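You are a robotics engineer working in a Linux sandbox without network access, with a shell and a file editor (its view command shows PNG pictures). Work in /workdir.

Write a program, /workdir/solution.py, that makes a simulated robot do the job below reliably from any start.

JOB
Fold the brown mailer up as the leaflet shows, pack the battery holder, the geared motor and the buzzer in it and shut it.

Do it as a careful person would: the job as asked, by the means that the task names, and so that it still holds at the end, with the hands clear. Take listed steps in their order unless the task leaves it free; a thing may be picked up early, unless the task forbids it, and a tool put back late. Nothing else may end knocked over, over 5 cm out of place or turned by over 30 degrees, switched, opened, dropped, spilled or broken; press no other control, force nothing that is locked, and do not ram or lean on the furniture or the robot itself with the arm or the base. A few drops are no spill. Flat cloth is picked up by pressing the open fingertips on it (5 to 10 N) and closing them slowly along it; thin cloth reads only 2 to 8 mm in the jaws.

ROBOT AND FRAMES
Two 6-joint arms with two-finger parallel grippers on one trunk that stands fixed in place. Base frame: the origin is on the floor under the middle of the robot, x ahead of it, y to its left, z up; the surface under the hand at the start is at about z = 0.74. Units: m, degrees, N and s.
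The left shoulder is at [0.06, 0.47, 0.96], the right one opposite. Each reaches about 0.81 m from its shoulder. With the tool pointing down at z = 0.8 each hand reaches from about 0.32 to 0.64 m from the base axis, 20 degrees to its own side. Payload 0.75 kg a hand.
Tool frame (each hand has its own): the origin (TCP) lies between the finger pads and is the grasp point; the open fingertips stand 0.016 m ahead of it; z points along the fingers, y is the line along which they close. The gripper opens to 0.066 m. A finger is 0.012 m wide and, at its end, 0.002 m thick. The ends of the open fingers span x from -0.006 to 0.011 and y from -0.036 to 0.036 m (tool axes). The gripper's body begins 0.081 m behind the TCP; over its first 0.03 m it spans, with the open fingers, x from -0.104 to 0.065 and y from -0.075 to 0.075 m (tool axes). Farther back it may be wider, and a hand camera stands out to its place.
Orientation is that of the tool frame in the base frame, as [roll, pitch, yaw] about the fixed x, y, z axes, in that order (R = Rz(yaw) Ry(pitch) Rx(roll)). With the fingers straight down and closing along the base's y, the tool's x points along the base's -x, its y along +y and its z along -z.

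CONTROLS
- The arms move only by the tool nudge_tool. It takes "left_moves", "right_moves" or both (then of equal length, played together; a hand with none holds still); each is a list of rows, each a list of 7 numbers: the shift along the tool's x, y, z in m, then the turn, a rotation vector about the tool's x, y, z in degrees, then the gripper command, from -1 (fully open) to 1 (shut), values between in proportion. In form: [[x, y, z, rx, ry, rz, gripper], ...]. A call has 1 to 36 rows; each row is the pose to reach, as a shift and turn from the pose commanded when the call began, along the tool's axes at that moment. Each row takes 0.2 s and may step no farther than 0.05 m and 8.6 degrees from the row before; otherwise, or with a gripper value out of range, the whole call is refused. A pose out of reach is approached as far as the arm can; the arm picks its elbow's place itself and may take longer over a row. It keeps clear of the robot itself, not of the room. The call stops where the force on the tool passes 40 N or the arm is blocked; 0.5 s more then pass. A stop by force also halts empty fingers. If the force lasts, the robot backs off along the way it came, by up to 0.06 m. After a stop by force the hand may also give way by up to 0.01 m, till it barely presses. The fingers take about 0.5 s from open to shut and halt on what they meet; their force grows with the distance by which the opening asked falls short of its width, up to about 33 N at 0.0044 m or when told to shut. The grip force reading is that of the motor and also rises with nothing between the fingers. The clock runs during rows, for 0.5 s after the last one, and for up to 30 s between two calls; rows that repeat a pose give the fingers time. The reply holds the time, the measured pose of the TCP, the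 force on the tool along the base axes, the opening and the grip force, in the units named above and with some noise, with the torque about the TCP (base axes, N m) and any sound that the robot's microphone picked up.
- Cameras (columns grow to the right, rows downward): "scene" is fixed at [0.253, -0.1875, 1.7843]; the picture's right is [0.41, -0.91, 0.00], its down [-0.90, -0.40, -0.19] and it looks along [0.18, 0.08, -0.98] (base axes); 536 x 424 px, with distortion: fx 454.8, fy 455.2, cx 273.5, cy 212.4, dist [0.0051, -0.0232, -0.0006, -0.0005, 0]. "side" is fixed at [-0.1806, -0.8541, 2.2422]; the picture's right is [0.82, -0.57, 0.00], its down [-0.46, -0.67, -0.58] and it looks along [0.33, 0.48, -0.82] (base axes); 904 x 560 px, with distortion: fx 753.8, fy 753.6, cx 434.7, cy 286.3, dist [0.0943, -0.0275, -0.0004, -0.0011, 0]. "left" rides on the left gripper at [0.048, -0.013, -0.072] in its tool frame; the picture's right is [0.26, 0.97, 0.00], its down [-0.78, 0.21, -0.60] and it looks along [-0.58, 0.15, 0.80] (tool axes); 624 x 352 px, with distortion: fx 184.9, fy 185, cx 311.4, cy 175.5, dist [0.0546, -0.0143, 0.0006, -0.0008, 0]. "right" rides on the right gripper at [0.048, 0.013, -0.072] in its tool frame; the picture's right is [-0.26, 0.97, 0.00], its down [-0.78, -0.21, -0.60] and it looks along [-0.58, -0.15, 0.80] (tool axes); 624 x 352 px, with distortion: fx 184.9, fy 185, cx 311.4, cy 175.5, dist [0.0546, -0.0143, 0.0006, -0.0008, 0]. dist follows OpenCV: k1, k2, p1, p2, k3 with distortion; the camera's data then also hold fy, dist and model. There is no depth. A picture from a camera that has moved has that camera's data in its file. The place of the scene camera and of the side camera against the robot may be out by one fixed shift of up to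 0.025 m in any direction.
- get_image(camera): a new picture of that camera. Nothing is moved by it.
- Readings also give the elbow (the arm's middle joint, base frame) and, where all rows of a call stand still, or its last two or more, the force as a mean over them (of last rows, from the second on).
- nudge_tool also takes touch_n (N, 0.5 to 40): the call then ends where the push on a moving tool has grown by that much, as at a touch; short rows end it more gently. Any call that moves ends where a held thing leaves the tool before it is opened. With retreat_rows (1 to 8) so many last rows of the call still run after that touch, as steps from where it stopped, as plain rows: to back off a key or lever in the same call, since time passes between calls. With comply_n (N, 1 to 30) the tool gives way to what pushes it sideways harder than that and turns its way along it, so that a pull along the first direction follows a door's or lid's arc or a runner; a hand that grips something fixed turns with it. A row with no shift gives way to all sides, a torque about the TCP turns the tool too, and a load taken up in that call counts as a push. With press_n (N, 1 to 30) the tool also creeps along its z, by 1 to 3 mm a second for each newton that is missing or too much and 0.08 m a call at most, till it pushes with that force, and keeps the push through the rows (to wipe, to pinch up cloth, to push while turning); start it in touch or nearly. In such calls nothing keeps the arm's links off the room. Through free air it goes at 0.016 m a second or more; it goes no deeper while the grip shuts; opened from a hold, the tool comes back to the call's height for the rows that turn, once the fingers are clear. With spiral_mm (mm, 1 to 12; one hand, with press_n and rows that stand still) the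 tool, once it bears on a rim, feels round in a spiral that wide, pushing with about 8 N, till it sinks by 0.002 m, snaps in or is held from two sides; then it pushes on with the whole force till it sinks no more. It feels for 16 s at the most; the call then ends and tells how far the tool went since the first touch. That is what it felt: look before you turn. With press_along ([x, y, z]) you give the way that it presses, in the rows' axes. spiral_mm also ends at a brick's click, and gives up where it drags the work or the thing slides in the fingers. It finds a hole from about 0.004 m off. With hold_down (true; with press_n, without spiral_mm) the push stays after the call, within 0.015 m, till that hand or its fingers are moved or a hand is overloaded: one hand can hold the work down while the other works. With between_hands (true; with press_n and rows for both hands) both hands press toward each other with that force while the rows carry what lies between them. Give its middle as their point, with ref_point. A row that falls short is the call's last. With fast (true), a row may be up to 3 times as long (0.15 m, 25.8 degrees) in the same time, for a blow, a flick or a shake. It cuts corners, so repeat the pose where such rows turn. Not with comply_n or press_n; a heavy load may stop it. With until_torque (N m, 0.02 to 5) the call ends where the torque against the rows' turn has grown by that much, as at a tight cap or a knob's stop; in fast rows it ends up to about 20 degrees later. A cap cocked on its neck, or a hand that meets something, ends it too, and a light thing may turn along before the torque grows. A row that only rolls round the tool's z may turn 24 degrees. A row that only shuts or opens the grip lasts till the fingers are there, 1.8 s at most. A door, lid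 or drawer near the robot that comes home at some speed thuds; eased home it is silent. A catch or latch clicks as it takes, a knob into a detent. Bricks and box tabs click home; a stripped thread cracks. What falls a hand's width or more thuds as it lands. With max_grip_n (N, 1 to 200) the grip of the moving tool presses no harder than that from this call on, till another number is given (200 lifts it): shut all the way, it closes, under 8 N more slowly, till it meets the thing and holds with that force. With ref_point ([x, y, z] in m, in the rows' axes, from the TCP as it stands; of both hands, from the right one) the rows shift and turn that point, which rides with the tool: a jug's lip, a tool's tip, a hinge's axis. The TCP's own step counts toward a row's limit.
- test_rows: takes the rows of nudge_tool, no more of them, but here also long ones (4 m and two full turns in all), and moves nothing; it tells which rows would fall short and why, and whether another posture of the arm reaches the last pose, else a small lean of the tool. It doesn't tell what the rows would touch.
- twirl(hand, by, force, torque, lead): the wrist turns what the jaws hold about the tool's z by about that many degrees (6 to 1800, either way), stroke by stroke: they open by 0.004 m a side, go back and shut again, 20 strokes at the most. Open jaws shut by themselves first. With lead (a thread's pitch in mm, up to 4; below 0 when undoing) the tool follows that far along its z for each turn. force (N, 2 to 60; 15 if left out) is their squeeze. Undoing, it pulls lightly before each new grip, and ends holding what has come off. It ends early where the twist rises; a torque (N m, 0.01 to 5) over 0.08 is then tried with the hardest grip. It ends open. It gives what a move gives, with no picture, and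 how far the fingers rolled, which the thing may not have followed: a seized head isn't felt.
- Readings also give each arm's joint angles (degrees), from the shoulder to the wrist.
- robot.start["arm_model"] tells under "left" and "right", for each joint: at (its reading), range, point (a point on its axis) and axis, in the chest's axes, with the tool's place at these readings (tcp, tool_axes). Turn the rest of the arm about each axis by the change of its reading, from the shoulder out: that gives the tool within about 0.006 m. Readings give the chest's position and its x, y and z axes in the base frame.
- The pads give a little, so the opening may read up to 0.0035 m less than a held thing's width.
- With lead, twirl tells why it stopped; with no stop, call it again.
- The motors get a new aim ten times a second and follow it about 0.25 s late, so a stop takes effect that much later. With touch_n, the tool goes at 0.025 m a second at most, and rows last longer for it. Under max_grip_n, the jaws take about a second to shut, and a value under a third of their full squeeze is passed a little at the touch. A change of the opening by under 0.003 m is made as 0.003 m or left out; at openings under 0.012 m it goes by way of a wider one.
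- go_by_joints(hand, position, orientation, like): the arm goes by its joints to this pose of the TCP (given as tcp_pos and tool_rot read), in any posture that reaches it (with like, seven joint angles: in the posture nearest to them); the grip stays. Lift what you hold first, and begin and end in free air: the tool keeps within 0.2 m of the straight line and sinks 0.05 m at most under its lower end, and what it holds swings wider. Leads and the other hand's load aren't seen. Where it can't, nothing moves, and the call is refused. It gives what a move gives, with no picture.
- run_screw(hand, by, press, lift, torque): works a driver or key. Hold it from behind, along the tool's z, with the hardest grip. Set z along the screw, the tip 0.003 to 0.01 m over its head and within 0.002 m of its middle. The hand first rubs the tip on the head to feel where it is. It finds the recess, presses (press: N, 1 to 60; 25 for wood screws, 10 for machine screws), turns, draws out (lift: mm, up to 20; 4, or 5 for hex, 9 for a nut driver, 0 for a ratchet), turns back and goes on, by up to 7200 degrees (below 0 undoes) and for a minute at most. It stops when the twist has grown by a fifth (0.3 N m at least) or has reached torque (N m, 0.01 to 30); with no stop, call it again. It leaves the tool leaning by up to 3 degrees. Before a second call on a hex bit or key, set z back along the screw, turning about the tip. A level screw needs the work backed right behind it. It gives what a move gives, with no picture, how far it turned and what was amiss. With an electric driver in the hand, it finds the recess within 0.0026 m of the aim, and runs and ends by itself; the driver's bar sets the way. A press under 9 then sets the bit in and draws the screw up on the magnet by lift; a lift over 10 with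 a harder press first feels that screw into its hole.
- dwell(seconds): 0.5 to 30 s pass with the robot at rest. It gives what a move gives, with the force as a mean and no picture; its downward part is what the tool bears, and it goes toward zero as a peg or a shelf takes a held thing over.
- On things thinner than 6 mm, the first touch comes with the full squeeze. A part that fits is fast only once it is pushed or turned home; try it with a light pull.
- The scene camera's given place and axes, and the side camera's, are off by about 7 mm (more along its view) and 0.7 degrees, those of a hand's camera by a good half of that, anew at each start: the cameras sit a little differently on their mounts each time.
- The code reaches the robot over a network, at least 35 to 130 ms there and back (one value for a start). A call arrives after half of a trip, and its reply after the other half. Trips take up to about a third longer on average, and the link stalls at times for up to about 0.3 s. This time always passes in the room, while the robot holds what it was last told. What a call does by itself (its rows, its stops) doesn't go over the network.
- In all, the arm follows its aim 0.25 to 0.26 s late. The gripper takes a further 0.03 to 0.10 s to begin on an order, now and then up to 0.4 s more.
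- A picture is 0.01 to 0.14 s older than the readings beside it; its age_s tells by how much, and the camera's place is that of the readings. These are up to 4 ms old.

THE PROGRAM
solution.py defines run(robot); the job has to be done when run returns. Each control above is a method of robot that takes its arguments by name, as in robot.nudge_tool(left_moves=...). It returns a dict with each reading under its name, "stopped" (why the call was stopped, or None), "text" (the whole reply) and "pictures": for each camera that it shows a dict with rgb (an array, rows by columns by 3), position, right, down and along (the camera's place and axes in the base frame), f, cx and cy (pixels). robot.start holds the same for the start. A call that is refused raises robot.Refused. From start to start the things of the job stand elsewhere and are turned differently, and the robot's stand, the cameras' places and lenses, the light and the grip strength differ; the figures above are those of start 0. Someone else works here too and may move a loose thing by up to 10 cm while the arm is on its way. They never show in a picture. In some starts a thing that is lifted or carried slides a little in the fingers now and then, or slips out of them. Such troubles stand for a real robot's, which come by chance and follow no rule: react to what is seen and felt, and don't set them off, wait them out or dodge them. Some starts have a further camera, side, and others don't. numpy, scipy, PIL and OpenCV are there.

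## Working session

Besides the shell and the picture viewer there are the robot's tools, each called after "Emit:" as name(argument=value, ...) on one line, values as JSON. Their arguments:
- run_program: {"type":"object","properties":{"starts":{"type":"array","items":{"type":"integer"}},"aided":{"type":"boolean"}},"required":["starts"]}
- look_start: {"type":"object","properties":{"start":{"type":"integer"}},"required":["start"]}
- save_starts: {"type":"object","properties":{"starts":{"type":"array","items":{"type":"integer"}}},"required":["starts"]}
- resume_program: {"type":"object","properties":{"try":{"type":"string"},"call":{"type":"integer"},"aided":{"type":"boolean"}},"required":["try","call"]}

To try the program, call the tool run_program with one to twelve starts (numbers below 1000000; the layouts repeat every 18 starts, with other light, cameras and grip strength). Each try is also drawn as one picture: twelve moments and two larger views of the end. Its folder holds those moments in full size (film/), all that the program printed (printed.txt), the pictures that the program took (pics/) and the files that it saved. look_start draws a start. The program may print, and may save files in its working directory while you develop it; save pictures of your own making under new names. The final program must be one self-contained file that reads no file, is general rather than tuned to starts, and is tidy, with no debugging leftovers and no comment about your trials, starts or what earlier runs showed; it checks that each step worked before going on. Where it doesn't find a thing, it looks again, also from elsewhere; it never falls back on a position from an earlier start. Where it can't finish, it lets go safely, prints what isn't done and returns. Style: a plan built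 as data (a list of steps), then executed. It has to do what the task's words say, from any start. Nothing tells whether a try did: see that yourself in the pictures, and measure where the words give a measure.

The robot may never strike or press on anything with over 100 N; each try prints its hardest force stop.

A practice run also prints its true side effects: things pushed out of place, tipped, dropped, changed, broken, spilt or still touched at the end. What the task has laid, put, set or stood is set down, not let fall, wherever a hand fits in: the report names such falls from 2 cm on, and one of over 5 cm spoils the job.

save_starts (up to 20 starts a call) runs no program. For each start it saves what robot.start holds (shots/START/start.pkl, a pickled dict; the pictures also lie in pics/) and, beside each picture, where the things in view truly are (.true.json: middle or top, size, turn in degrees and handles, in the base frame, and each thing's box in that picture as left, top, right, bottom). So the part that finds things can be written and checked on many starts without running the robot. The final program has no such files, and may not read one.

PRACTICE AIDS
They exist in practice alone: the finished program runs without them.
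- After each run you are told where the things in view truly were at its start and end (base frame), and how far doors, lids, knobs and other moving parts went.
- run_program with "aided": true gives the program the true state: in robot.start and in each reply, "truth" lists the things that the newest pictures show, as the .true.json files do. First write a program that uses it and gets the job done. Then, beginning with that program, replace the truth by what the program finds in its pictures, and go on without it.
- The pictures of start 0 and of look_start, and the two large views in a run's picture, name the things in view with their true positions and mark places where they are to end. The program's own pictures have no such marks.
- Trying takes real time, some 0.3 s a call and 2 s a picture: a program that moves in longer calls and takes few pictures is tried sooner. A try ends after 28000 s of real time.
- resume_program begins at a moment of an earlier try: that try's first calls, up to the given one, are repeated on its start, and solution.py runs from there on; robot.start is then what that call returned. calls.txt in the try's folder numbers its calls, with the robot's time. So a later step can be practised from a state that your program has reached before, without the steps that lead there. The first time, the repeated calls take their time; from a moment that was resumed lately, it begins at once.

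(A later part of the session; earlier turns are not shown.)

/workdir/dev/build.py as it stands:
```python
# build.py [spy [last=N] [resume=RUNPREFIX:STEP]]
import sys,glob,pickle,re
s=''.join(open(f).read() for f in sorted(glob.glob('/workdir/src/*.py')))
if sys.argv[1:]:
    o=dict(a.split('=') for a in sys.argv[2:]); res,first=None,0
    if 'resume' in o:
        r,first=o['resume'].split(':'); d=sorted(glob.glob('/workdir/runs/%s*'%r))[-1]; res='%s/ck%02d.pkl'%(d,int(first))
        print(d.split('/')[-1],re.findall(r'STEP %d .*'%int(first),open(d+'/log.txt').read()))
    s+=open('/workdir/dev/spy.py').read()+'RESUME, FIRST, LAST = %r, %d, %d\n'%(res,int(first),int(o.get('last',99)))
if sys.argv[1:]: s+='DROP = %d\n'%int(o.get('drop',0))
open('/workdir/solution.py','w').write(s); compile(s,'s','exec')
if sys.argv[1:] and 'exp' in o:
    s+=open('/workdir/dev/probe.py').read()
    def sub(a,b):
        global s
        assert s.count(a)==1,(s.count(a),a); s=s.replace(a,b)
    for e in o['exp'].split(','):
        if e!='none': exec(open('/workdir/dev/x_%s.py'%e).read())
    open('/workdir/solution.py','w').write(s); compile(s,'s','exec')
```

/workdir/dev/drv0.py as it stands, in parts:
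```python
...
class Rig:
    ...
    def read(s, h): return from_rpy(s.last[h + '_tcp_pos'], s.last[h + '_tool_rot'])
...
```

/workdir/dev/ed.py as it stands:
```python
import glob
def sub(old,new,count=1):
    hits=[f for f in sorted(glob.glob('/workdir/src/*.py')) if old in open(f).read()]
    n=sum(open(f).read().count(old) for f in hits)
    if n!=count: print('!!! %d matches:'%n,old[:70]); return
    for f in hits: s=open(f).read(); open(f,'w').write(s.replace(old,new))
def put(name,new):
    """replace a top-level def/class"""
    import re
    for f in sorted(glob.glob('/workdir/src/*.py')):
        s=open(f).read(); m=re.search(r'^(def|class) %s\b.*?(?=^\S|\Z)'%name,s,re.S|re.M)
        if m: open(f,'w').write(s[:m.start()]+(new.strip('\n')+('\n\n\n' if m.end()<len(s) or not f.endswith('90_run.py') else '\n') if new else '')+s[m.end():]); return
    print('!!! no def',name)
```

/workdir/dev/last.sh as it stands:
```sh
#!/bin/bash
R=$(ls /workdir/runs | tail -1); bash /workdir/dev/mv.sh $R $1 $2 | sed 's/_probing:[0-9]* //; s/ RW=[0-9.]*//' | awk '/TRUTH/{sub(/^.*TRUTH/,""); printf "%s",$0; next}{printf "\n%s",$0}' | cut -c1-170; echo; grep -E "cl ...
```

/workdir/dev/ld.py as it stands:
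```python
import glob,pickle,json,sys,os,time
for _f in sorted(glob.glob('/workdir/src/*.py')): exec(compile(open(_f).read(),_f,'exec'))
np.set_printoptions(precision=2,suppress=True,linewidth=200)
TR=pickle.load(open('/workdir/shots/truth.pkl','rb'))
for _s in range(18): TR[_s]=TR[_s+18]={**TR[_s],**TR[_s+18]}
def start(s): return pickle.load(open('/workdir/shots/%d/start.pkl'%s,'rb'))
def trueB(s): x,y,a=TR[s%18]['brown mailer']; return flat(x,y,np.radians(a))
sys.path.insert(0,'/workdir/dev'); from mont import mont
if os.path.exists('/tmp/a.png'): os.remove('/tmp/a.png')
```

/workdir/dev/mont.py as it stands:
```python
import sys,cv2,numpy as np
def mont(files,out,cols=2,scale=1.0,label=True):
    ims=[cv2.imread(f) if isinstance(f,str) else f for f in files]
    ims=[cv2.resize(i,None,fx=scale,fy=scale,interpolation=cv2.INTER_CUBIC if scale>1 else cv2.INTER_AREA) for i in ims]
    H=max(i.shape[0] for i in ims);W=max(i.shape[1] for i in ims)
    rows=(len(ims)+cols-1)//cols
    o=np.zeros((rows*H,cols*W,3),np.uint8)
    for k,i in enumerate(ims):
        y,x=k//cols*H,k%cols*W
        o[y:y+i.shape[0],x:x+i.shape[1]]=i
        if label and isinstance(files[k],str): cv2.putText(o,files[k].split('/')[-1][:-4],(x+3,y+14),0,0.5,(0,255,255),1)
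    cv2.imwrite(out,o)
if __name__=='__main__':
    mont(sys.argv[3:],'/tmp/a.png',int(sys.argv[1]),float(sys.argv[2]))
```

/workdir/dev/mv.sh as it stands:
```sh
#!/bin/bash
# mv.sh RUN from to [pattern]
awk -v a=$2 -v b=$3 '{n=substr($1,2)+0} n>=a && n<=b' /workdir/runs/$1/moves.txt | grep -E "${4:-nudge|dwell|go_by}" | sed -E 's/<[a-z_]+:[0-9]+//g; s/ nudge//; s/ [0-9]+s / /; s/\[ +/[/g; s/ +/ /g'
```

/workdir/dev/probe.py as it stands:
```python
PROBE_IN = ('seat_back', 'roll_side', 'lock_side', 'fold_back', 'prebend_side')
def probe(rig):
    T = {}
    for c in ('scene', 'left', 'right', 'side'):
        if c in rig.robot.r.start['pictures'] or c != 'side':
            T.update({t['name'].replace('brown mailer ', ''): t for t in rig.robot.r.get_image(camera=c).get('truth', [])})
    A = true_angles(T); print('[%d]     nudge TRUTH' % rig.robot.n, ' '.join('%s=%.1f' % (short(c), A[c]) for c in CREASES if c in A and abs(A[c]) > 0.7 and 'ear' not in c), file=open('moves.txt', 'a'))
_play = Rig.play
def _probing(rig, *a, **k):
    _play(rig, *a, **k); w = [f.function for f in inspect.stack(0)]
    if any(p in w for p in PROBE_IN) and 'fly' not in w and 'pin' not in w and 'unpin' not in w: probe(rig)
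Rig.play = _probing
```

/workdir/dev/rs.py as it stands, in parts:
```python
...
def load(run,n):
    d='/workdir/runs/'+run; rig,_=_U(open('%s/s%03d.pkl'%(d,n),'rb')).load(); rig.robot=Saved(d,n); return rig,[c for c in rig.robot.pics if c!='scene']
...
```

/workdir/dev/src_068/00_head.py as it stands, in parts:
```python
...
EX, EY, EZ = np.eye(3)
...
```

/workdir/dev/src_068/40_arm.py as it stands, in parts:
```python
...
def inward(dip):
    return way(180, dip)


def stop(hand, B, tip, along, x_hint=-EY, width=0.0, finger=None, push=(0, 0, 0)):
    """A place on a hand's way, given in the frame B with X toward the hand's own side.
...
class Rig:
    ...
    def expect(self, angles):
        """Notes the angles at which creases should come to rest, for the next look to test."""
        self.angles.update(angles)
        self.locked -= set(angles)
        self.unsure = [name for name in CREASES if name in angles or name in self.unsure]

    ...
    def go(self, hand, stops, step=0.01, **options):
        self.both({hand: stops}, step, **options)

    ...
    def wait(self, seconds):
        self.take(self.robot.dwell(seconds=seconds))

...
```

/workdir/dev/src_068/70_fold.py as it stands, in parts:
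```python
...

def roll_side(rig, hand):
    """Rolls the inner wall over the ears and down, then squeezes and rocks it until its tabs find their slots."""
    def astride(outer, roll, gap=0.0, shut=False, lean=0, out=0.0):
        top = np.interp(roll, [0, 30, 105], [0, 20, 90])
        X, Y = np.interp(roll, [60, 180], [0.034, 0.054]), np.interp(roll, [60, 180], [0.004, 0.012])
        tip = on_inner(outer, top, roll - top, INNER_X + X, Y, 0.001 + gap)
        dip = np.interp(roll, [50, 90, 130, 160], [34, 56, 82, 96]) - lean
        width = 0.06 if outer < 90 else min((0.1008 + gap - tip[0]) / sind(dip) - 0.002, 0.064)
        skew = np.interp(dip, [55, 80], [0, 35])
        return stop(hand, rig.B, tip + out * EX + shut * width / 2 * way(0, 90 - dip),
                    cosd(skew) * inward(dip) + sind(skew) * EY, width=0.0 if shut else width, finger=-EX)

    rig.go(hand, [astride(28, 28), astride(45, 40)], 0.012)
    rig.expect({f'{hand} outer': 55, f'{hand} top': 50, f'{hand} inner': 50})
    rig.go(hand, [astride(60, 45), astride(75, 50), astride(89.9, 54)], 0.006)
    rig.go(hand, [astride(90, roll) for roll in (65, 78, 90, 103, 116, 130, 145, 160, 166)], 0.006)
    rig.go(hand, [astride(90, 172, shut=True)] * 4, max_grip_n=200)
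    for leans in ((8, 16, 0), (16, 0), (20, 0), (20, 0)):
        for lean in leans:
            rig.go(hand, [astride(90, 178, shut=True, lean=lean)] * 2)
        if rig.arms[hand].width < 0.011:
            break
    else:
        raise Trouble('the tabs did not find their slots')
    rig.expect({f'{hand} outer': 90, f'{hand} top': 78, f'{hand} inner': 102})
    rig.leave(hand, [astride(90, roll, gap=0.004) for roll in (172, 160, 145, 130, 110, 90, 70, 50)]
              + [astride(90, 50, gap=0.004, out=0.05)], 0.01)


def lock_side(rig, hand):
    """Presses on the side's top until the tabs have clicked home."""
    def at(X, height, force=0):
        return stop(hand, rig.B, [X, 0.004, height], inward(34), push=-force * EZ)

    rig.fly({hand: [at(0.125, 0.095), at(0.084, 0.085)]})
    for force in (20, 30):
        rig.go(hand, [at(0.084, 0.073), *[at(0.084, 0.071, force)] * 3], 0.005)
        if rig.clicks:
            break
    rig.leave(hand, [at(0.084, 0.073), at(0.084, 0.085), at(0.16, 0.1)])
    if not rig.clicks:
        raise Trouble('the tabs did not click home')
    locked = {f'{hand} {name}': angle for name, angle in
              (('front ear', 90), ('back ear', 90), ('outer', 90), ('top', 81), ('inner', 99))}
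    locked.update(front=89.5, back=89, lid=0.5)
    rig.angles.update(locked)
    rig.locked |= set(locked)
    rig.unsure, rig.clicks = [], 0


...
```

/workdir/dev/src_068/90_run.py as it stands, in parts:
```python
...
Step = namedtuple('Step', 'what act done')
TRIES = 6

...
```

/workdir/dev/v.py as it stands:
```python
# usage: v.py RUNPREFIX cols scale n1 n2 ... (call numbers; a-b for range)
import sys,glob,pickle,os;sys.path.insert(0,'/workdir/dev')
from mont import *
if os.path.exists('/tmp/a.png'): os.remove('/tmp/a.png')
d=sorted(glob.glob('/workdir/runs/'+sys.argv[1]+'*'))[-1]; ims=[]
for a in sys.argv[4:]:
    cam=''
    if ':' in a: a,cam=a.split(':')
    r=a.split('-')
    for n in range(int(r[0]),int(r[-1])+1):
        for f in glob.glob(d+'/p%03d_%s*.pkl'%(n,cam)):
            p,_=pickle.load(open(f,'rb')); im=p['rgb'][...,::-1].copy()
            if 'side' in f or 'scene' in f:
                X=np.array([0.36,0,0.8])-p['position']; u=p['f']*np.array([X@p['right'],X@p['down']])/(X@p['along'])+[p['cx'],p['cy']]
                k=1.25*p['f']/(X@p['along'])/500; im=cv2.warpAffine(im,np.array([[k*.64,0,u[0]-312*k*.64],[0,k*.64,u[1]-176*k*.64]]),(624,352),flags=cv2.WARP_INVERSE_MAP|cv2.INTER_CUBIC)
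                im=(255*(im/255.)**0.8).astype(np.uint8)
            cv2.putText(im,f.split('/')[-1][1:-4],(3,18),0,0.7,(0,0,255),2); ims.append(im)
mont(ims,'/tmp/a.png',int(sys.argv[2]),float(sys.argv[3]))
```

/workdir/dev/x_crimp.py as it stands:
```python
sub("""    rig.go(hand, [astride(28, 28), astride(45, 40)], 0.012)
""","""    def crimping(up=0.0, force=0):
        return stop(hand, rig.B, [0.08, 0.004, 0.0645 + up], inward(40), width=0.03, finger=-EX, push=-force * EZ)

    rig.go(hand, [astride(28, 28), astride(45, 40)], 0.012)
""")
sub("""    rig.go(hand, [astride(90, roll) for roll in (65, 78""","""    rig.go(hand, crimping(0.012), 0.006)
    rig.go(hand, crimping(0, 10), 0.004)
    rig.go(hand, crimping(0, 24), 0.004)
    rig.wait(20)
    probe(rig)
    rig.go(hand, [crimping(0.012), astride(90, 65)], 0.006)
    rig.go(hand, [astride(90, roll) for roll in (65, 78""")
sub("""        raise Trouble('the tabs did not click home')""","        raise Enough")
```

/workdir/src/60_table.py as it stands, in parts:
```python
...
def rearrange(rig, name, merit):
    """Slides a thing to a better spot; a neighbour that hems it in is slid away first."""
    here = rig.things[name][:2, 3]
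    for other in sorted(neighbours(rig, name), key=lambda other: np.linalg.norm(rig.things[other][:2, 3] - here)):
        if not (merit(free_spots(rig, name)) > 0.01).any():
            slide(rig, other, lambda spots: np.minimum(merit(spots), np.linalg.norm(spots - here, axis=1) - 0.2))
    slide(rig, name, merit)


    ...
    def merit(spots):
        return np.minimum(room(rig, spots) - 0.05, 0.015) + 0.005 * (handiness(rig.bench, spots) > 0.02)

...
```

```bash
cd /workdir && bash dev/last.sh 270 330
```

```text
[270] | r [170.7 4.7 63.7] off[-0.3 0.7 -0.5] F[1 0 -5] w60.5 front=89.1 back=82.7 RO=51.4 RT=44.0 RI=63.1
[271] | r [88.5 5.9 71.9] off[2.4 1.9 0.3] F[5 -5 3] w60.5 front=89.1 back=82.7 RO=80.2 RT=44.0 RI=63.1
[272] | r [92.3 6. 62.9] off[2.1 2. -1.4] F[1 0 -5] w30.3 front=89.1 back=82.7 RO=85.7 RT=44.0 RI=63.1
[273] | r [91.9 4.2 50.1] off[1.6 0.2 -2.1] F[-2 1 8] w31.3 front=89.1 back=83.4 lid=1.3 RO=85.8 RT=50.9 RI=84.0
[274] | r [92.3 3.4 47.7] off[2. -0.6 -4.6] F[-5 4 15] w33.3 front=89.0 back=83.8 lid=1.3 RO=86.7 RT=53.1 RI=88.5
[275] dwell roll_side:1571 | l [-40. -59.1 41.9] off[-0.5 -3. -1.6] F[1 0 9] w2.0 | r [91.8 1.3 45.7] off[1.5 -2.7 -6.6] F[-6 2 12] w33.0 front=89.0 back=84.8 lid=1.3 RO=
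[276] | r [83.8 5.9 67.8] off[2.3 1.5 -1.7] F[2 1 -6] w56.1 front=89.2 back=82.5 lid=1.2 RO=86.1 RT=45.0 RI=63.7
[277] | r [88. 11.8 21.6] off[-0.6 0.7 0.3] F[0 0 2] w23.5 front=89.6 back=82.5 lid=1.1 RO=90.0 RT=67.4 RI=100.9
[278] | r [91.5 13.5 21. ] off[0.3 2. 2.3] F[-3 0 10] w8.8 front=89.6 back=82.7 RO=90.3 RT=68.6 RI=111.4
[279] | r [91.1 13.6 20.5] off[-2.8 1.8 4.7] F[-8 5 -1] w8.5 front=89.6 back=82.7 RO=90.0 RT=68.1 RI=111.9
[280] | r [90.3 13. 20.6] off[-3.6 1.1 5.9] F[-11 5 -1] w11.6 front=89.6 back=82.7 RO=89.9 RT=66.2 RI=111.7
[281] | r [92.5 12.1 19.1] off[-1.4 0.3 2.4] F[8 -4 5] w8.8 front=89.6 back=82.8 RO=90.3 RT=70.0 RI=110.1
[282] | r [139.3 3.4 76.1] off[0.9 -0.6 -1.4] F[-3 7 -6] w57.5 front=89.6 back=81.5 RO=51.9 RT=45.0 RI=66.2
[283] | r [84.1 4.2 87.2] off[0.1 0.2 2.2] F[4 -4 3] w0.0
[284] | r [83.3 5.1 73.8] off[-0.7 1.1 2.8] F[-1 0 19] w0.0 front=89.4 back=81.9 RO=51.7 RT=44.0 RI=72.7
[285] | r [84.2 4.9 73.1] off[0.2 0.9 2.1] F[-3 0 26] w0.0 front=89.3 back=82.7 RO=51.1 RT=40.8 RI=76.6
[286] | r [160.1 4.3 98.8] off[0.1 0.3 -1.2] F[-2 5 -6] w0.0 front=89.6 back=82.6 RO=51.5 RT=41.7 RI=66.3
```

```bash
cd /workdir && sed -i 's/\[0.08, 0.004, 0.0645 + up\], inward(40), width=0.03, finger=-EX, push=-force \* EZ)/[0.087, 0.004, 0.07 + up], inward(28), width=0.024, finger=-EX, push=-force * EZ - 9 * EX)/' dev/x_crimp.py
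python3 dev/build.py spy last=11 resume=070_start107:11 exp=sync,crimp; sed -i 's/^TRIES = 6/TRIES = 1/' solution.py; sed -i 's/cut -c1-170; echo/sed -E "s\/ dwell[^|]*\\|[^|]*\/ dwell \/" | cut -c1-170; echo/' dev/last.sh
```

```text
070_start107 ['STEP 11 fold the right side and lock it call 249 t=652']
```

Emit:
resume_program(try="069_start107", call=323, aided=true)

```text
start 107: the program ran to its end; ended at 956 s after 99 calls; force stops 0; side effects: none; picture: runs/075_start107/film.png
truly, at the start (base frame, m): brown mailer middle [0.341, -0.014, 0.741], turned -65.0 degrees; battery holder middle [0.377, 0.341, 0.749], turned -18.0 degrees; brown mailer inside top [0.344, -0.013, 0.743], turned -65.0 degrees; geared motor middle [0.48, -0.381, 0.749], turned 14.0 degrees; buzzer middle [0.583, -0.15, 0.748], turned -78.0 degrees; brown mailer left outer wall middle [0.285, 0.106, 0.741], turned to -0.0 degrees (shut 90.0, open 0.0); brown mailer left back ear middle [0.373, 0.134, 0.741], turned to 0.0 degrees (shut 90.0, open 0.0); brown mailer left wall top middle [0.27, 0.14, 0.741], turned to 0.0 degrees (shut 90.0, open 0.0); brown mailer back wall middle [0.425, 0.025, 0.741], turned to -0.0 degrees (shut 90.0, open 0.0); brown mailer left inner wall middle [0.254, 0.174, 0.741], turned to 0.0 degrees (shut 90.0, open 0.0); brown mailer left front ear middle [0.207, 0.058, 0.741], turned to -0.0 degrees (shut 90.0, open 0.0); brown mailer left lid wing middle [0.462, 0.165, 0.741], turned to 0.0 degrees (shut 90.0, open 0.0); brown mailer front wall middle [0.256, -0.053, 0.741], turned to 0.0 degrees (shut 90.0, open 0.0); brown mailer lid middle [0.508, 0.063, 0.741], turned to -0.0 degrees (shut 90.0, open 0.0); brown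 mailer right inner wall middle [0.427, -0.202, 0.741], turned to 0.0 degrees (shut 90.0, open 0.0); brown mailer right wall top middle [0.411, -0.169, 0.741], turned to 0.0 degrees (shut 90.0, open 0.0)
truly, at the end (base frame, m): brown mailer middle [0.368, 0.005, 0.741], turned -90.0 degrees; battery holder middle [0.377, 0.341, 0.749], turned -18.0 degrees; brown mailer inside top [0.372, 0.005, 0.743], turned -90.0 degrees; geared motor middle [0.48, -0.381, 0.749], turned 14.0 degrees; buzzer middle [0.576, -0.421, 0.748], turned -83.0 degrees; brown mailer left inner wall middle [0.367, 0.211, 0.742], turned to -0.0 degrees (shut 90.0, open 0.0); brown mailer left wall top middle [0.367, 0.174, 0.742], turned to 0.5 degrees (shut 90.0, open 0.0); brown mailer left lid wing middle [0.43, 0.117, 0.867], turned to 0.1 degrees (shut 90.0, open 0.0); brown mailer right lid wing middle [0.431, -0.107, 0.867], turned to 1.4 degrees (shut 90.0, open 0.0); brown mailer right wall top middle [0.368, -0.091, 0.81], turned to 81.6 degrees (shut 90.0, open 0.0); brown mailer left outer wall middle [0.367, 0.137, 0.742], turned to 0.1 degrees (shut 90.0, open 0.0); brown mailer right outer wall middle [0.368, -0.094, 0.776], turned to 89.6 degrees (shut 90.0, open 0.0); brown mailer left back ear middle [0.401, 0.099, 0.775], turned to 91.0 degrees (shut 90.0, open 0.0); brown mailer right inner wall middle [0.368, -0.087, 0.777], turned to 97.8 degrees (shut 90.0, open 0.0); brown mailer right front ear middle [0.335, -0.091, 0.775], turned to 89.5 degrees (shut 90.0, open 0.0); brown mailer right back ear middle [0.402, -0.09, 0.775], turned to 89.5 degrees (shut 90.0, open 0.0)
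truly, parts that move: brown mailer left outer wall turns from 90 (shut) to 0 (open) degrees: -0 at the start, -0 to 0.4 on the way, 0.1 at the end; brown mailer left back ear turns from 90 (shut) to 0 (open) degrees: 0 at the start, 0 to 91 on the way, 91 at the end; brown mailer left wall top turns from 90 (shut) to 0 (open) degrees: 0 at the start, 0 to 0.5 on the way, 0.5 at the end; brown mailer back wall turns from 90 (shut) to 0 (open) degrees: -0 at the start, -0 to 90.3 on the way, 87.9 at the end; brown mailer left inner wall turns from 90 (shut) to 0 (open) degrees: 0 at the start, 0 to 0 on the way, -0 at the end; brown mailer left front ear turns from 90 (shut) to 0 (open) degrees: -0 at the start, -0 to 97.6 on the way, 97.6 at the end; brown mailer left lid wing turns from 90 (shut) to 0 (open) degrees: 0 at the start, 0 to 0.1 on the way, 0.1 at the end; brown mailer front wall turns from 90 (shut) to 0 (open) degrees: 0 at the start, 0 to 90.5 on the way, 89.2 at the end
```

```bash
cd /workdir && bash dev/last.sh 271 330
```

```text
[271] | r [88.8 5.6 72.5] off[2.7 1.6 0.8] F[5 -6 3] w60.5 front=88.8 back=82.7 RO=80.3 RT=44.1 RI=63.1
[272] | r [89.4 -1.3 69.9] off[-3.7 -5.3 -0.7] F[6 2 2] w24.5 front=88.9 back=82.0 RO=90.5 RT=44.0 RI=63.0
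[273] | r [89. -4.4 57.9] off[-4.1 -8.4 -0.6] F[8 -4 13] w26.5 front=88.9 back=82.1 lid=1.2 RO=90.5 RT=64.4 RI=67.4
[274] | r [89.3 -4.4 56.8] off[-3.8 -8.4 -1.7] F[2 2 19] w27.5 front=88.8 back=82.7 lid=1.2 RO=90.3 RT=70.6 RI=68.6
[275] dwell | r [89.8 -4.8 54. ] off[-3.3 -8.8 -4.5] F[0 3 14] w27.5 front=88.9 back=85.0 lid=1.2 RO=89.2 RT=93.9 RI=63.0
[276] | r [82.3 5. 69. ] off[0.7 0.7 -0.5] F[2 0 -6] w55.1 front=89.1 back=82.7 lid=1.2 RO=82.6 RT=55.3 RI=58.5
[277] | r [88.2 10.8 22.4] off[-0.5 -0.2 1.1] F[-2 0 3] w23.1 front=89.1 back=83.9 RO=89.3 RT=74.6 RI=96.8
[278] | r [89.3 11. 21.5] off[-1.9 -0.5 2.8] F[-3 -3 12] w8.8 front=89.0 back=83.2 RO=90.3 RT=68.9 RI=111.1
[279] | r [89.2 11.3 21.2] off[-4.7 -0.6 5.4] F[-9 5 -1] w8.5 front=89.0 back=83.2 RO=90.0 RT=68.5 RI=111.5
[280] | r [88.1 11. 21.2] off[-5.8 -0.8 6.4] F[-10 5 1] w11.2 front=89.0 back=83.2 RO=89.9 RT=67.5 RI=111.0
[281] | r [90.4 9.7 19.7] off[-3.5 -2.2 3.1] F[7 -5 4] w8.8 front=89.0 back=83.2 RO=90.3 RT=75.3 RI=104.9
[282] | r [138. 3.1 76.4] off[-0.4 -0.9 -1.1] F[-3 6 -7] w57.5 front=89.1 back=83.2 RO=89.8 RT=75.0 RI=104.2
[283] | r [83.2 3.1 86.4] off[-0.8 -0.9 1.4] F[3 -4 3] w0.0
[284] | r [84.4 2.8 70.6] off[0.4 -1.2 -0.4] F[-3 0 17] w0.0 front=89.0 back=86.3 lid=0.8 RO=89.6 RT=81.4 RI=97.9
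[285] | r [160. 3.6 98.8] off[-0. -0.4 -1.2] F[-3 6 -6] w0.0 front=89.1 back=87.7 RO=89.6 RT=81.6 RI=97.8
[286] | l [-39.8 -57.4 89.5] off[-0.8 0.5 -2. ] F[0 -1 -6] w30.3
[287] | l [-239.9 0.4 111.3] off[0.1 0.4 1.3] F[2 6 -4] w66.0
[288] | l [-239.9 -0.4 109.4] off[0.1 -0.4 -0.6] F[-1 -5 1] w66.0 | r [240.7 1.6 108.9] off[0.7 1.6 -1.1] F[-2 6 -5] w66.0

   [284] : heard: click, click
```

```bash
cd /workdir; sed -i 's/\[0.087, 0.004, 0.07 + up\], inward(28), width=0.024/[0.0885, 0.008, 0.07 + up], inward(28), width=0.021/' dev/x_crimp.py
cat > dev/x_back.py <<'E'
sub("np.linspace(first, 146, 11)","np.linspace(first, 154, 11)")
E
python3 dev/build.py spy last=12 resume=070_start105:8 exp=crimp,back; sed -i 's/^TRIES = 6/TRIES = 1/' solution.py
```

```text
070_start105 ['STEP 8 fold the back wall up call 148 t=334']
```

Emit:
resume_program(try="070_start105", call=148, aided=true)

```text
start 105: the program ran to its end; ended at 839 s after 261 calls; force stops 0; side effects: none; picture: runs/076_start105/film.png
truly, at the start (base frame, m): brown mailer middle [0.344, 0.047, 0.741], turned -45.0 degrees; battery holder middle [0.252, 0.407, 0.749], turned -169.0 degrees; brown mailer inside top [0.347, 0.05, 0.743], turned -45.0 degrees; geared motor middle [0.602, -0.047, 0.749], turned -83.0 degrees; buzzer middle [0.614, -0.195, 0.748], turned -165.0 degrees; brown mailer right front ear middle [0.366, -0.104, 0.741], turned to -0.0 degrees (shut 90.0, open 0.0); brown mailer front wall middle [0.279, -0.019, 0.741], turned to 0.0 degrees (shut 90.0, open 0.0); brown mailer right outer wall middle [0.438, -0.046, 0.741], turned to -0.0 degrees (shut 90.0, open 0.0); brown mailer right wall top middle [0.465, -0.072, 0.741], turned to 0.0 degrees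 (shut 90.0, open 0.0); brown mailer left back ear middle [0.322, 0.197, 0.741], turned to 0.0 degrees (shut 90.0, open 0.0); brown mailer left lid wing middle [0.393, 0.257, 0.741], turned to 0.0 degrees (shut 90.0, open 0.0); brown mailer right inner wall middle [0.491, -0.098, 0.741], turned to 0.0 degrees (shut 90.0, open 0.0); brown mailer back wall middle [0.409, 0.113, 0.741], turned to -0.0 degrees (shut 90.0, open 0.0); brown mailer lid middle [0.473, 0.178, 0.741], turned to -0.0 degrees (shut 90.0, open 0.0); brown mailer left outer wall middle [0.249, 0.14, 0.741], turned to -0.0 degrees (shut 90.0, open 0.0); brown mailer left wall top middle [0.223, 0.166, 0.741], turned to 0.0 degrees (shut 90.0, open 0.0)
truly, at the end (base frame, m): brown mailer middle [0.375, -0.01, 0.741], turned -92.0 degrees; battery holder middle [0.252, 0.407, 0.749], turned -169.0 degrees; brown mailer inside top [0.379, -0.01, 0.743], turned -92.0 degrees; geared motor middle [0.486, -0.346, 0.749], turned -72.0 degrees; buzzer middle [0.614, -0.195, 0.748], turned -165.0 degrees; brown mailer right lid wing middle [0.431, -0.124, 0.867], turned to 0.4 degrees (shut 90.0, open 0.0); brown mailer left lid wing middle [0.438, 0.1, 0.867], turned to 0.0 degrees (shut 90.0, open 0.0); brown mailer right wall top middle [0.372, -0.105, 0.809], turned to 93.5 degrees (shut 90.0, open 0.0); brown mailer left wall top middle [0.377, 0.085, 0.809], turned to 91.0 degrees (shut 90.0, open 0.0); brown mailer right outer wall middle [0.372, -0.109, 0.776], turned to 89.6 degrees (shut 90.0, open 0.0); brown mailer left outer wall middle [0.377, 0.088, 0.776], turned to 89.6 degrees (shut 90.0, open 0.0); brown mailer right back ear middle [0.405, -0.106, 0.774], turned to 89.5 degrees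 (shut 90.0, open 0.0); brown mailer right inner wall middle [0.372, -0.101, 0.776], turned to 85.9 degrees (shut 90.0, open 0.0); brown mailer right front ear middle [0.339, -0.104, 0.774], turned to 89.5 degrees (shut 90.0, open 0.0); brown mailer left inner wall middle [0.377, 0.081, 0.776], turned to 88.4 degrees (shut 90.0, open 0.0); brown mailer left front ear middle [0.345, 0.086, 0.774], turned to 89.5 degrees (shut 90.0, open 0.0)
truly, parts that move: brown mailer right front ear turns from 90 (shut) to 0 (open) degrees: -0 at the start, -26.4 to 154.9 on the way, 89.5 at the end; brown mailer front wall turns from 90 (shut) to 0 (open) degrees: 0 at the start, 0 to 145.9 on the way, 90.1 at the end; brown mailer right outer wall turns from 90 (shut) to 0 (open) degrees: -0 at the start, -0.1 to 90.4 on the way, 89.6 at the end; brown mailer right wall top turns from 90 (shut) to 0 (open) degrees: 0 at the start, 0 to 99.5 on the way, 93.5 at the end; brown mailer left back ear turns from 90 (shut) to 0 (open) degrees: 0 at the start, -27.8 to 151.3 on the way, 89.5 at the end; brown mailer left lid wing turns from 90 (shut) to 0 (open) degrees: 0 at the start, 0 to 0.1 on the way, 0 at the end; brown mailer right inner wall turns from 90 (shut) to 0 (open) degrees: 0 at the start, 0 to 108.1 on the way, 85.9 at the end; brown mailer back wall turns from 90 (shut) to 0 (open) degrees: -0 at the start, -0 to 100.9 on the way, 88.4 at the end
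```

```bash
cd /workdir && bash dev/last.sh 155 330 | grep -E "=|click|TROUBLE|stopped" | sed -E 's/ (RO=89.6 RT=[0-9.]* RI=[0-9.]*)//; s/ LW=[0-9.]*//'; grep -E "back=|front=" runs/$(ls runs | tail -1)/log.txt | cut -c1-150
```

```text
[157] | r [75. -3.5 55.2] off[-0. 12.3 12.9] F[0 6 14] w0.0 lid=10.3
[159] | r [198.8 108.2 108.1] off[1.3 0.4 -1.1] F[-1 10 -6] w0.0 front=84.9
[219] | r [78.3 -21.3 136.7] off[-0.8 -1.3 0.3] F[5 -5 4] w40.8 front=89.0 back=76.9 RO=90.4 RT=7.2 RI=6.1
[220] | r [44.1 -20.6 99.5] off[-0.3 -0.6 -0.1] F[4 -5 6] w40.2 front=88.9 RO=90.0 RT=65.4 RI=15.8
[222] | r [178.5 4.1 67.4] off[-0.2 0.1 -0.3] F[-1 2 2] w0.0 front=88.9 back=74.6 RO=50.0 RT=37.3 RI=4.3-1.3
[223] | r [124.2 116. 125.5] off[-0.8 -1. 0.5] F[3 -8 2] w0.0 front=88.9 back=74.6 lid=-1.5 RT=37.3 RI=4.3-1.3
[224] | r [129.3 54.3 127.6] off[4.3 7.3 2.6] F[-2 10 -3] w0.0 front=92.3 back=91.5 RO=49.9 RT=37.3 RI=4.3
[225] | r [229.6 19.4 123.8] off[-0.4 -0.6 -1.2] F[-2 7 -6] w0.0 front=88.9 back=89.1 LT=1.0 RT=37.3 RI=4.3
[226] | r [171. 3.2 63.7] off[-0. -0.8 -0.5] F[0 -1 -6] w60.0 front=88.9 back=89.1 RO=49.9 RT=37.3 RI=4.3
[227] | r [88.5 5.4 72.7] off[2.4 1.4 1.1] F[4 -5 4] w60.0 front=88.9 RO=89.8 RT=44.4 RI=5.0
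[228] | r [91. 5.3 73. ] off[-2.9 -2.7 1.1] F[5 2 2] w21.9 front=89.4 back=88.3 RO=90.4 RT=37.8 RI=4.4
[229] | r [91.1 3.5 60.2] off[-2.8 -4.5 0.4] F[3 0 12] w23.1 front=89.3 back=88.3 RO=90.4 RT=96.0 RI=5.7
[230] | r [91.6 3.4 58. ] off[-2.3 -4.6 -1.9] F[2 2 19] w24.0 front=89.3 back=88.3 RO=90.4 RT=99.2 RI=8.6
[231] dwell | r [91.6 3.3 57.9] off[-2.3 -4.7 -1.9] F[3 0 18] w24.0 front=89.4 back=88.3 RO=90.4 RT=99.5 RI=8.9
[232] | r [81.6 4.2 68.6] off[0.1 -0.1 -0.9] F[1 -1 -6] w54.9 front=89.6 back=88.3 RO=84.5 RT=66.2 RI=4.4
[233] | r [83.2 9.9 26.7] off[-5.4 -1.1 5.5] F[0 -2 8] w25.2 front=89.5 back=88.2 RO=89.2 RT=97.0 RI=65.0
[234] | r [85.8 10.5 26.9] off[-5.4 -1. 8.2] F[3 -6 15] w18.0 front=89.4 back=88.2 RO=90.4 RT=72.9 RI=98.4
[235] | r [89.6 11.4 26.5] off[-4.3 -0.5 10.8] F[-4 0 7] w8.7 front=89.4 back=87.5 RO=89.9 RT=72.1 RI=108.1
[236] | r [88.4 11.3 26. ] off[-5.5 -0.5 11.3] F[-4 0 10] w11.1 front=89.4 back=87.5 RO=89.8 RT=71.7 RI=107.4
[237] | r [89.8 11.9 24.3] off[-4.1 0. 7.6] F[12 -9 13] w9.0 front=89.4 back=87.5 RO=90.3 RT=81.1 RI=99.3
[238] | r [138.5 3.2 76.3] off[0. -0.8 -1.2] F[-3 6 -6] w58.2 front=89.5 back=88.0
[240] | r [84.6 4.1 70.5] off[0.6 0.1 -0.5] F[-3 -1 17] w0.0 front=89.5 back=88.0
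[241] | r [160.2 3.9 98.2] off[0.2 -0.1 -1.8] F[-3 7 -5] w0.0 front=89.5 back=88.0
[261] | l [-76.8 -20.4 137.6] off[2.2 -0.4 1.2] F[-4 -2 2] w39.9 front=90.0 LO=90.4 LT=7.4 LI=6.3
[262] | l [-43.4 -19.6 100.1] off[1. 0.4 0.5] F[-5 -4 6] w39.6 front=90.0 LO=89.7 LT=66.4 LI=12.7
[264] | l [-178. 4.5 68.2] off[0.7 0.5 0.4] F[0 1 2] w0.0 front=90.0 LO=50.1 LT=37.5 LI=1.5
[265] | l [-170.4 3.9 63.1] off[0.6 -0.1 -1.1] F[0 0 -6] w59.7 front=90.0 LO=50.1 LT=37.5 LI=1.5
[266] | l [-87.3 5.3 72. ] off[-1.2 1.3 0.4] F[-5 -6 3] w59.7 front=90.0 LO=89.8 LT=46.1 LI=2.5
[267] | l [-90.6 6.4 72.8] off[3.3 -1.6 0.9] F[-4 2 2] w21.3 front=90.1 LO=90.4 LT=38.0 LI=1.6
[268] | l [-90.3 5.3 61.8] off[3.6 -2.7 1.9] F[-5 -1 11] w22.2 front=90.1 LO=90.4 LT=81.9 LI=2.6
[269] | l [-90.9 4.5 57.5] off[3. -3.5 -2.4] F[-1 4 16] w23.1 front=90.1 LO=90.1 LT=99.4 LI=5.7
[270] dwell | r [40. -60.7 43.1] off[1.8 1.9 -0.4] F[2 -1 13] w2.1 front=90.1 LO=90.4 LT=100.1 LI=5.9
[271] | l [-81.6 4.3 68.4] off[-0. -0. -1.1] F[-1 0 -5] w55.5 front=90.1 LO=84.4 LT=68.4 LI=1.7
[272] | l [-84. 12.3 29.7] off[4.6 1.3 8.5] F[-2 -2 10] w24.3 front=90.1 LO=89.3 LT=97.9 LI=63.7
[273] | l [-83.8 12.4 29.8] off[7.4 1. 11.1] F[-3 -3 15] w22.2 front=90.1 LO=90.4 LT=89.5 LI=73.6
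[274] | l [-88.8 13. 30.4] off[5.1 1.1 14.7] F[-5 -7 13] w10.5 front=90.1 LO=90.2 LT=68.9 LI=109.3
[275] | l [-88.7 14.2 29.6] off[5.2 2.3 14.9] F[0 -4 14] w10.5 front=90.1 LO=89.7 LT=76.0 LI=103.8
[276] | l [-89.7 13.8 27.9] off[4.2 1.9 11.3] F[-12 -7 17] w9.0 front=90.1 LO=90.4 LT=81.7 LI=98.6
[277] | l [-137.6 3.9 76.8] off[0.8 -0.1 -0.7] F[3 6 -6] w56.4 front=90.1 LO=89.6 LT=82.4 LI=96.9
[279] | l [-83.4 2.6 69.4] off[0.6 -1.4 -1.6] F[4 2 15] w0.0 front=90.1 LO=89.6 LT=90.7 LI=88.7
[280] | l [-159.8 4.6 98.9] off[0.2 0.6 -1.1] F[3 6 -7] w0.0 front=90.1 LO=89.6 LT=91.0 LI=88.4
   [237] : heard: click, click
   [276] : heard: click, click
 [151] fold_back:1473 (0.369 0.002 -89.4) err(-0.4 -0.3 -0.1) 198/204 front=88 back=49 tuck=12
 [154] fold_back:1473 (0.369 0.001 -89.4) err(0.2 -0.8 -0.1) 316/351 front=88(87)
 [162] fold_back:1481 (0.369 0.002 -89.7) err(-1.4 -0.5 -0.4) 261/442,328/421 back=88 LBE=0(-13) RBE=0(-13)
 [182] fold_ears:1517 (0.370 0.002 -89.8) err(-1.6 0.2 -0.5) 289/550,312/551 front=85(87) back=81 tuck=16 RFE=94(-12) RBE=91(92)
 [187] fold_ears:1512 (0.370 0.001 -89.7) err(-0.7 0.2 -0.4) 192/216 front=81(87) tuck=13 RFE=96(93)
 [202] fold_ears:1517 (0.371 0.003 -89.9) err(-1.3 -0.2 -0.6) 548/622,552/625 front=84(87) back=77 LFE=97(-12) LBE=91(91)
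 [207] fold_side:1614 (0.371 0.003 -89.9) err(-1.4 -0.3 -0.6) 377/417 front=83(81) back=77(77) LFE=97(95)
 [217] fold_side:1624 (0.369 0.001 -89.8) err(-0.8 -0.1 -0.4) 332/377 front=91(89) RO=8(6) RT=0(3)
 [245] fold_side:1634 (0.370 0.000 -89.5) err(0.2 0.5 -0.2) 341/407 back=89(77) RO=90(90) RT=81(94) RI=99(86) RFE=90(90) RBE=90(90)
 [250] fold_side:1614 (0.370 -0.000 -89.3) err(0.7 1.0 0.0) 253/302 back=89(88) LFE=95(95)
```

```bash
cd /workdir && python3 - <<'E'
exec(open('/workdir/dev/ed.py').read())
sub("""    rig.go(hand, [astride(28, 28), astride(45, 40)], 0.012)
    rig.expect({f'{hand} outer': 55, f'{hand} top': 50, f'{hand} inner': 50})
""","""    rig.go(hand, [astride(28, 28), astride(45, 40)], 0.012)
    rig.expect({f'{hand} outer': 52, f'{hand} top': 60, f'{hand} inner': 50})
""")
sub("""    rig.go(hand, [astride(90, roll) for roll in (65, 78""","""    crimp_side(rig, hand)
    rig.go(hand, [astride(90, roll) for roll in (65, 78""")
sub('''def roll_side(rig, hand):
''','''def crimp_side(rig, hand):
    """Presses the standing side's narrow top flat, or its crease would later draw the tabs out of their slots."""
    def at(height, force=0):
        return stop(hand, rig.B, [0.0885, 0.008, height], inward(28), width=0.021, finger=-EX, push=(-9, 0, -force))

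    rig.go(hand, [at(0.082), at(0.07, 10), at(0.07, 24)], 0.004)
    rig.wait(18)
    rig.go(hand, at(0.082), 0.006)


def roll_side(rig, hand):
''')
sub("np.linspace(first, 146, 11)","np.linspace(first, 150, 11)")
sub("('top', 81), ('inner', 99))","('top', 88), ('inner', 92))")
sub("for force in (20, 30):","for force in (24, 30):")
sub("lambda spots: np.minimum(merit(spots), np.linalg.norm(spots - here, axis=1) - 0.2))","lambda spots: (merit(spots) > 0.01) * np.linalg.norm(spots - here, axis=1).clip(0, 0.3))")
E
awk 'length>120' src/*.py; python3 /tmp/mc2.py 8 15 | cut -c1-300; python3 dev/dry2.py -q 4 15 0 | cut -c1-170 | grep -vE "slid"; grep -E "fold_back|fold_ears" runs/070_start105/log.txt | cut -c1-120 | head -8
```

```text
  FAIL 15 ['moved geared motor [ 0.61 -0.13]', 'make room for folding: there is no room for the geared motor', 'slid buzzer [ 0.56 -0.43]', 'slid geared motor [ 0.56 -0.32]', 'slid battery holder [0.34 0.41]', '']
  FAIL 15 ['moved geared motor [ 0.61 -0.13]', 'make room for folding: there is no room for the geared motor', 'slid buzzer [ 0.56 -0.43]', 'slid geared motor [ 0.56 -0.32]', 'slid battery holder [0.34 0.41]', '']
  FAIL 15 ['moved geared motor [ 0.61 -0.14]', 'make room for folding: there is no room for the geared motor', 'slid buzzer [ 0.54 -0.43]', 'slid geared motor [ 0.56 -0.32]', 'slid battery holder [0.34 0.41]', '']
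  FAIL 15 ['moved geared motor [ 0.61 -0.12]', 'make room for folding: there is no room for the geared motor', 'slid buzzer [ 0.53 -0.41]', 'slid geared motor [ 0.48 -0.32]', 'slid battery holder [0.34 0.41]', '']
  FAIL 15 ['moved geared motor [ 0.61 -0.13]', 'make room for folding: there is no room for the geared motor', 'slid buzzer [ 0.53 -0.42]', 'slid geared motor [ 0.56 -0.32]', 'slid battery holder [0.34 0.41]', '']
  FAIL 15 ['moved geared motor [ 0.61 -0.12]', 'make room for folding: there is no room for the geared motor', 'slid buzzer [ 0.54 -0.41]', 'slid geared motor [ 0.49 -0.32]', 'slid battery holder [0.34 0.41]', '']
  FAIL 15 ['moved geared motor [ 0.63 -0.12]', 'make room for folding: there is no room for the geared motor', 'slid battery holder [0.34 0.41]', 'slid buzzer [ 0.54 -0.41]', 'slid geared motor [ 0.48 -0.32]', '']
  FAIL 15 ['slid geared motor [ 0.48 -0.32]', 'slid battery holder [0.34 0.41]', 'slid buzzer [ 0.56 -0.32]', '']
15 bad 0 of 8 slides 3 3
start 4
  => (0.405 -0.020 0) (0.395 0.020 -81) [] 280 97 1027
start 15
  => (0.350 -0.050 0) (0.370 -0.000 -90) [] 281 97 1036
start 0
     q3=35
  => (0.350 0.050 -180) (0.370 -0.000 -90) [] 279 101 1025
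 [151] fold_back:1473 (0.369 0.002 -89.4) err(-0.4 -0.3 -0.1) 198/204 
 [154] fold_back:1473 (0.369 0.001 -89.4) err(-0.3 -0.5 -0.1) 315/352 
 [162] fold_back:1481 (0.369 0.001 -89.8) err(-0.7 -0.0 -0.5) 413/463 back=82(48)
 [167] fold_ears:1512 (0.369 0.001 -89.7) err(-0.4 -0.1 -0.4) 164/171 
 [170] fold_ears:1512 (0.369 0.001 -89.9) err(-0.5 -0.1 -0.5) 280/299 
 [182] fold_ears:1517 (0.370 0.001 -89.8) err(-0.7 -0.4 -0.4) 297/553,498/566 back=73(48) RFE=97(-12) RBE=93(92)
 [187] fold_ears:1512 (0.370 0.000 -89.6) err(0.1 -0.2 -0.3) 204/228 front=84(87) RFE=99(95)
 [190] fold_ears:1512 (0.372 0.001 -89.8) err(-0.3 0.2 -0.5) 315/363 
```

```bash
cd /workdir && python3 - <<'E'
import glob,pickle
for f in sorted(glob.glob('runs/076_start105/p*_*.pkl')):
    n=int(f.split('/p')[-1][:3])
    if n<205:
        T={t['name'][13:]:t.get('now') for t in pickle.load(open(f,'rb'))[1] or []}
        print(f.split('/')[-1][:-4],{''.join(w[0] for w in k.split()):round(v) for k,v in T.items() if v is not None and abs(v)>1})
E
bash dev/mv.sh 076_start105 153 162 | cut -c1-170; python3 dev/v.py 076_start105 2 0.9 163 164
```

```text
p151_scene {'lfe': -12, 'rfe': -12}
p154_scene {'lfe': -12, 'rfe': -12, 'fw': 87}
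p155_right {'lfe': -12, 'rfe': -12, 'fw': 87}
p162_scene {'rbe': -13, 'lbe': -13, 'lfe': -12}
p163_left {'rbe': -13, 'lbe': -13, 'lfe': -12}
p164_right {'rbe': -13, 'lbe': -13, 'lfe': -12}
p167_scene {'lfe': -12, 'lbe': -13, 'rbe': -13}
p170_scene {'lfe': -12, 'lbe': -13, 'rbe': -13}
p171_right {'lfe': -12, 'lbe': -13, 'rbe': -13}
p182_scene {'lwt': 1, 'lfe': -12, 'lbe': -13, 'rbe': 92}
p183_left {'lwt': 1, 'lfe': -12, 'lbe': -13, 'rbe': 92}
p184_right {'lwt': 1, 'lfe': -12, 'lbe': -13, 'rbe': 92}
p187_scene {'rbe': 92, 'rfe': 93, 'lwt': 1, 'lfe': -12}
p190_scene {'rbe': 92, 'rfe': 93, 'lwt': 1, 'lfe': -12}
p191_left {'rbe': 92, 'rfe': 93, 'lwt': 1, 'lfe': -12}
p202_scene {'lwt': 1, 'lbe': 91, 'rbe': 92, 'rfe': 93}
p203_left {'lwt': 1, 'lbe': 91, 'rbe': 92, 'rfe': 93}
p204_right {'lwt': 1, 'lbe': 91, 'rbe': 92, 'rfe': 93}
[153] _probing:2017 | l [-158. 0.7 5.3] off[0. 0.7 1.5] F[1 2 23] w66.0
[156] _probing:2017 | r [121. 166. 90.3] off[-1.2 -0.8 0.9] F[3 -11 4] w0.0
[157] _probing:2017 | r [75. -3.5 55.2] off[-0. 12.3 12.9] F[0 6 14] w0.0
[157] TRUTH lid=10.3 RW=1.5
[158] dwell fold_back:1478 | l [-158.8 0.9 5.2] off[-0.2 0.5 1.4] F[1 -1 23] w65.7 | r [74.7 -8.6 48.4] off[-0.3 7.3 6.1] F[-2 4 9] w0.0
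[159] _probing:2017 | r [198.8 108.2 108.1] off[1.3 0.4 -1.1] F[-1 10 -6] w0.0
[159] TRUTH front=84.9
[160] _probing:2017 | l [-158.1 -0.4 51.5] off[0.5 -0.9 -2.3] F[4 5 -6] w65.7
[161] _probing:2017 | l [-240.5 -0.1 108.6] off[-0.5 -0.1 -1.4] F[3 6 -6] w65.7 | r [240.1 -0.3 109.4] off[0.1 -0.3 -0.6] F[-2 8 -4] w66.0
```

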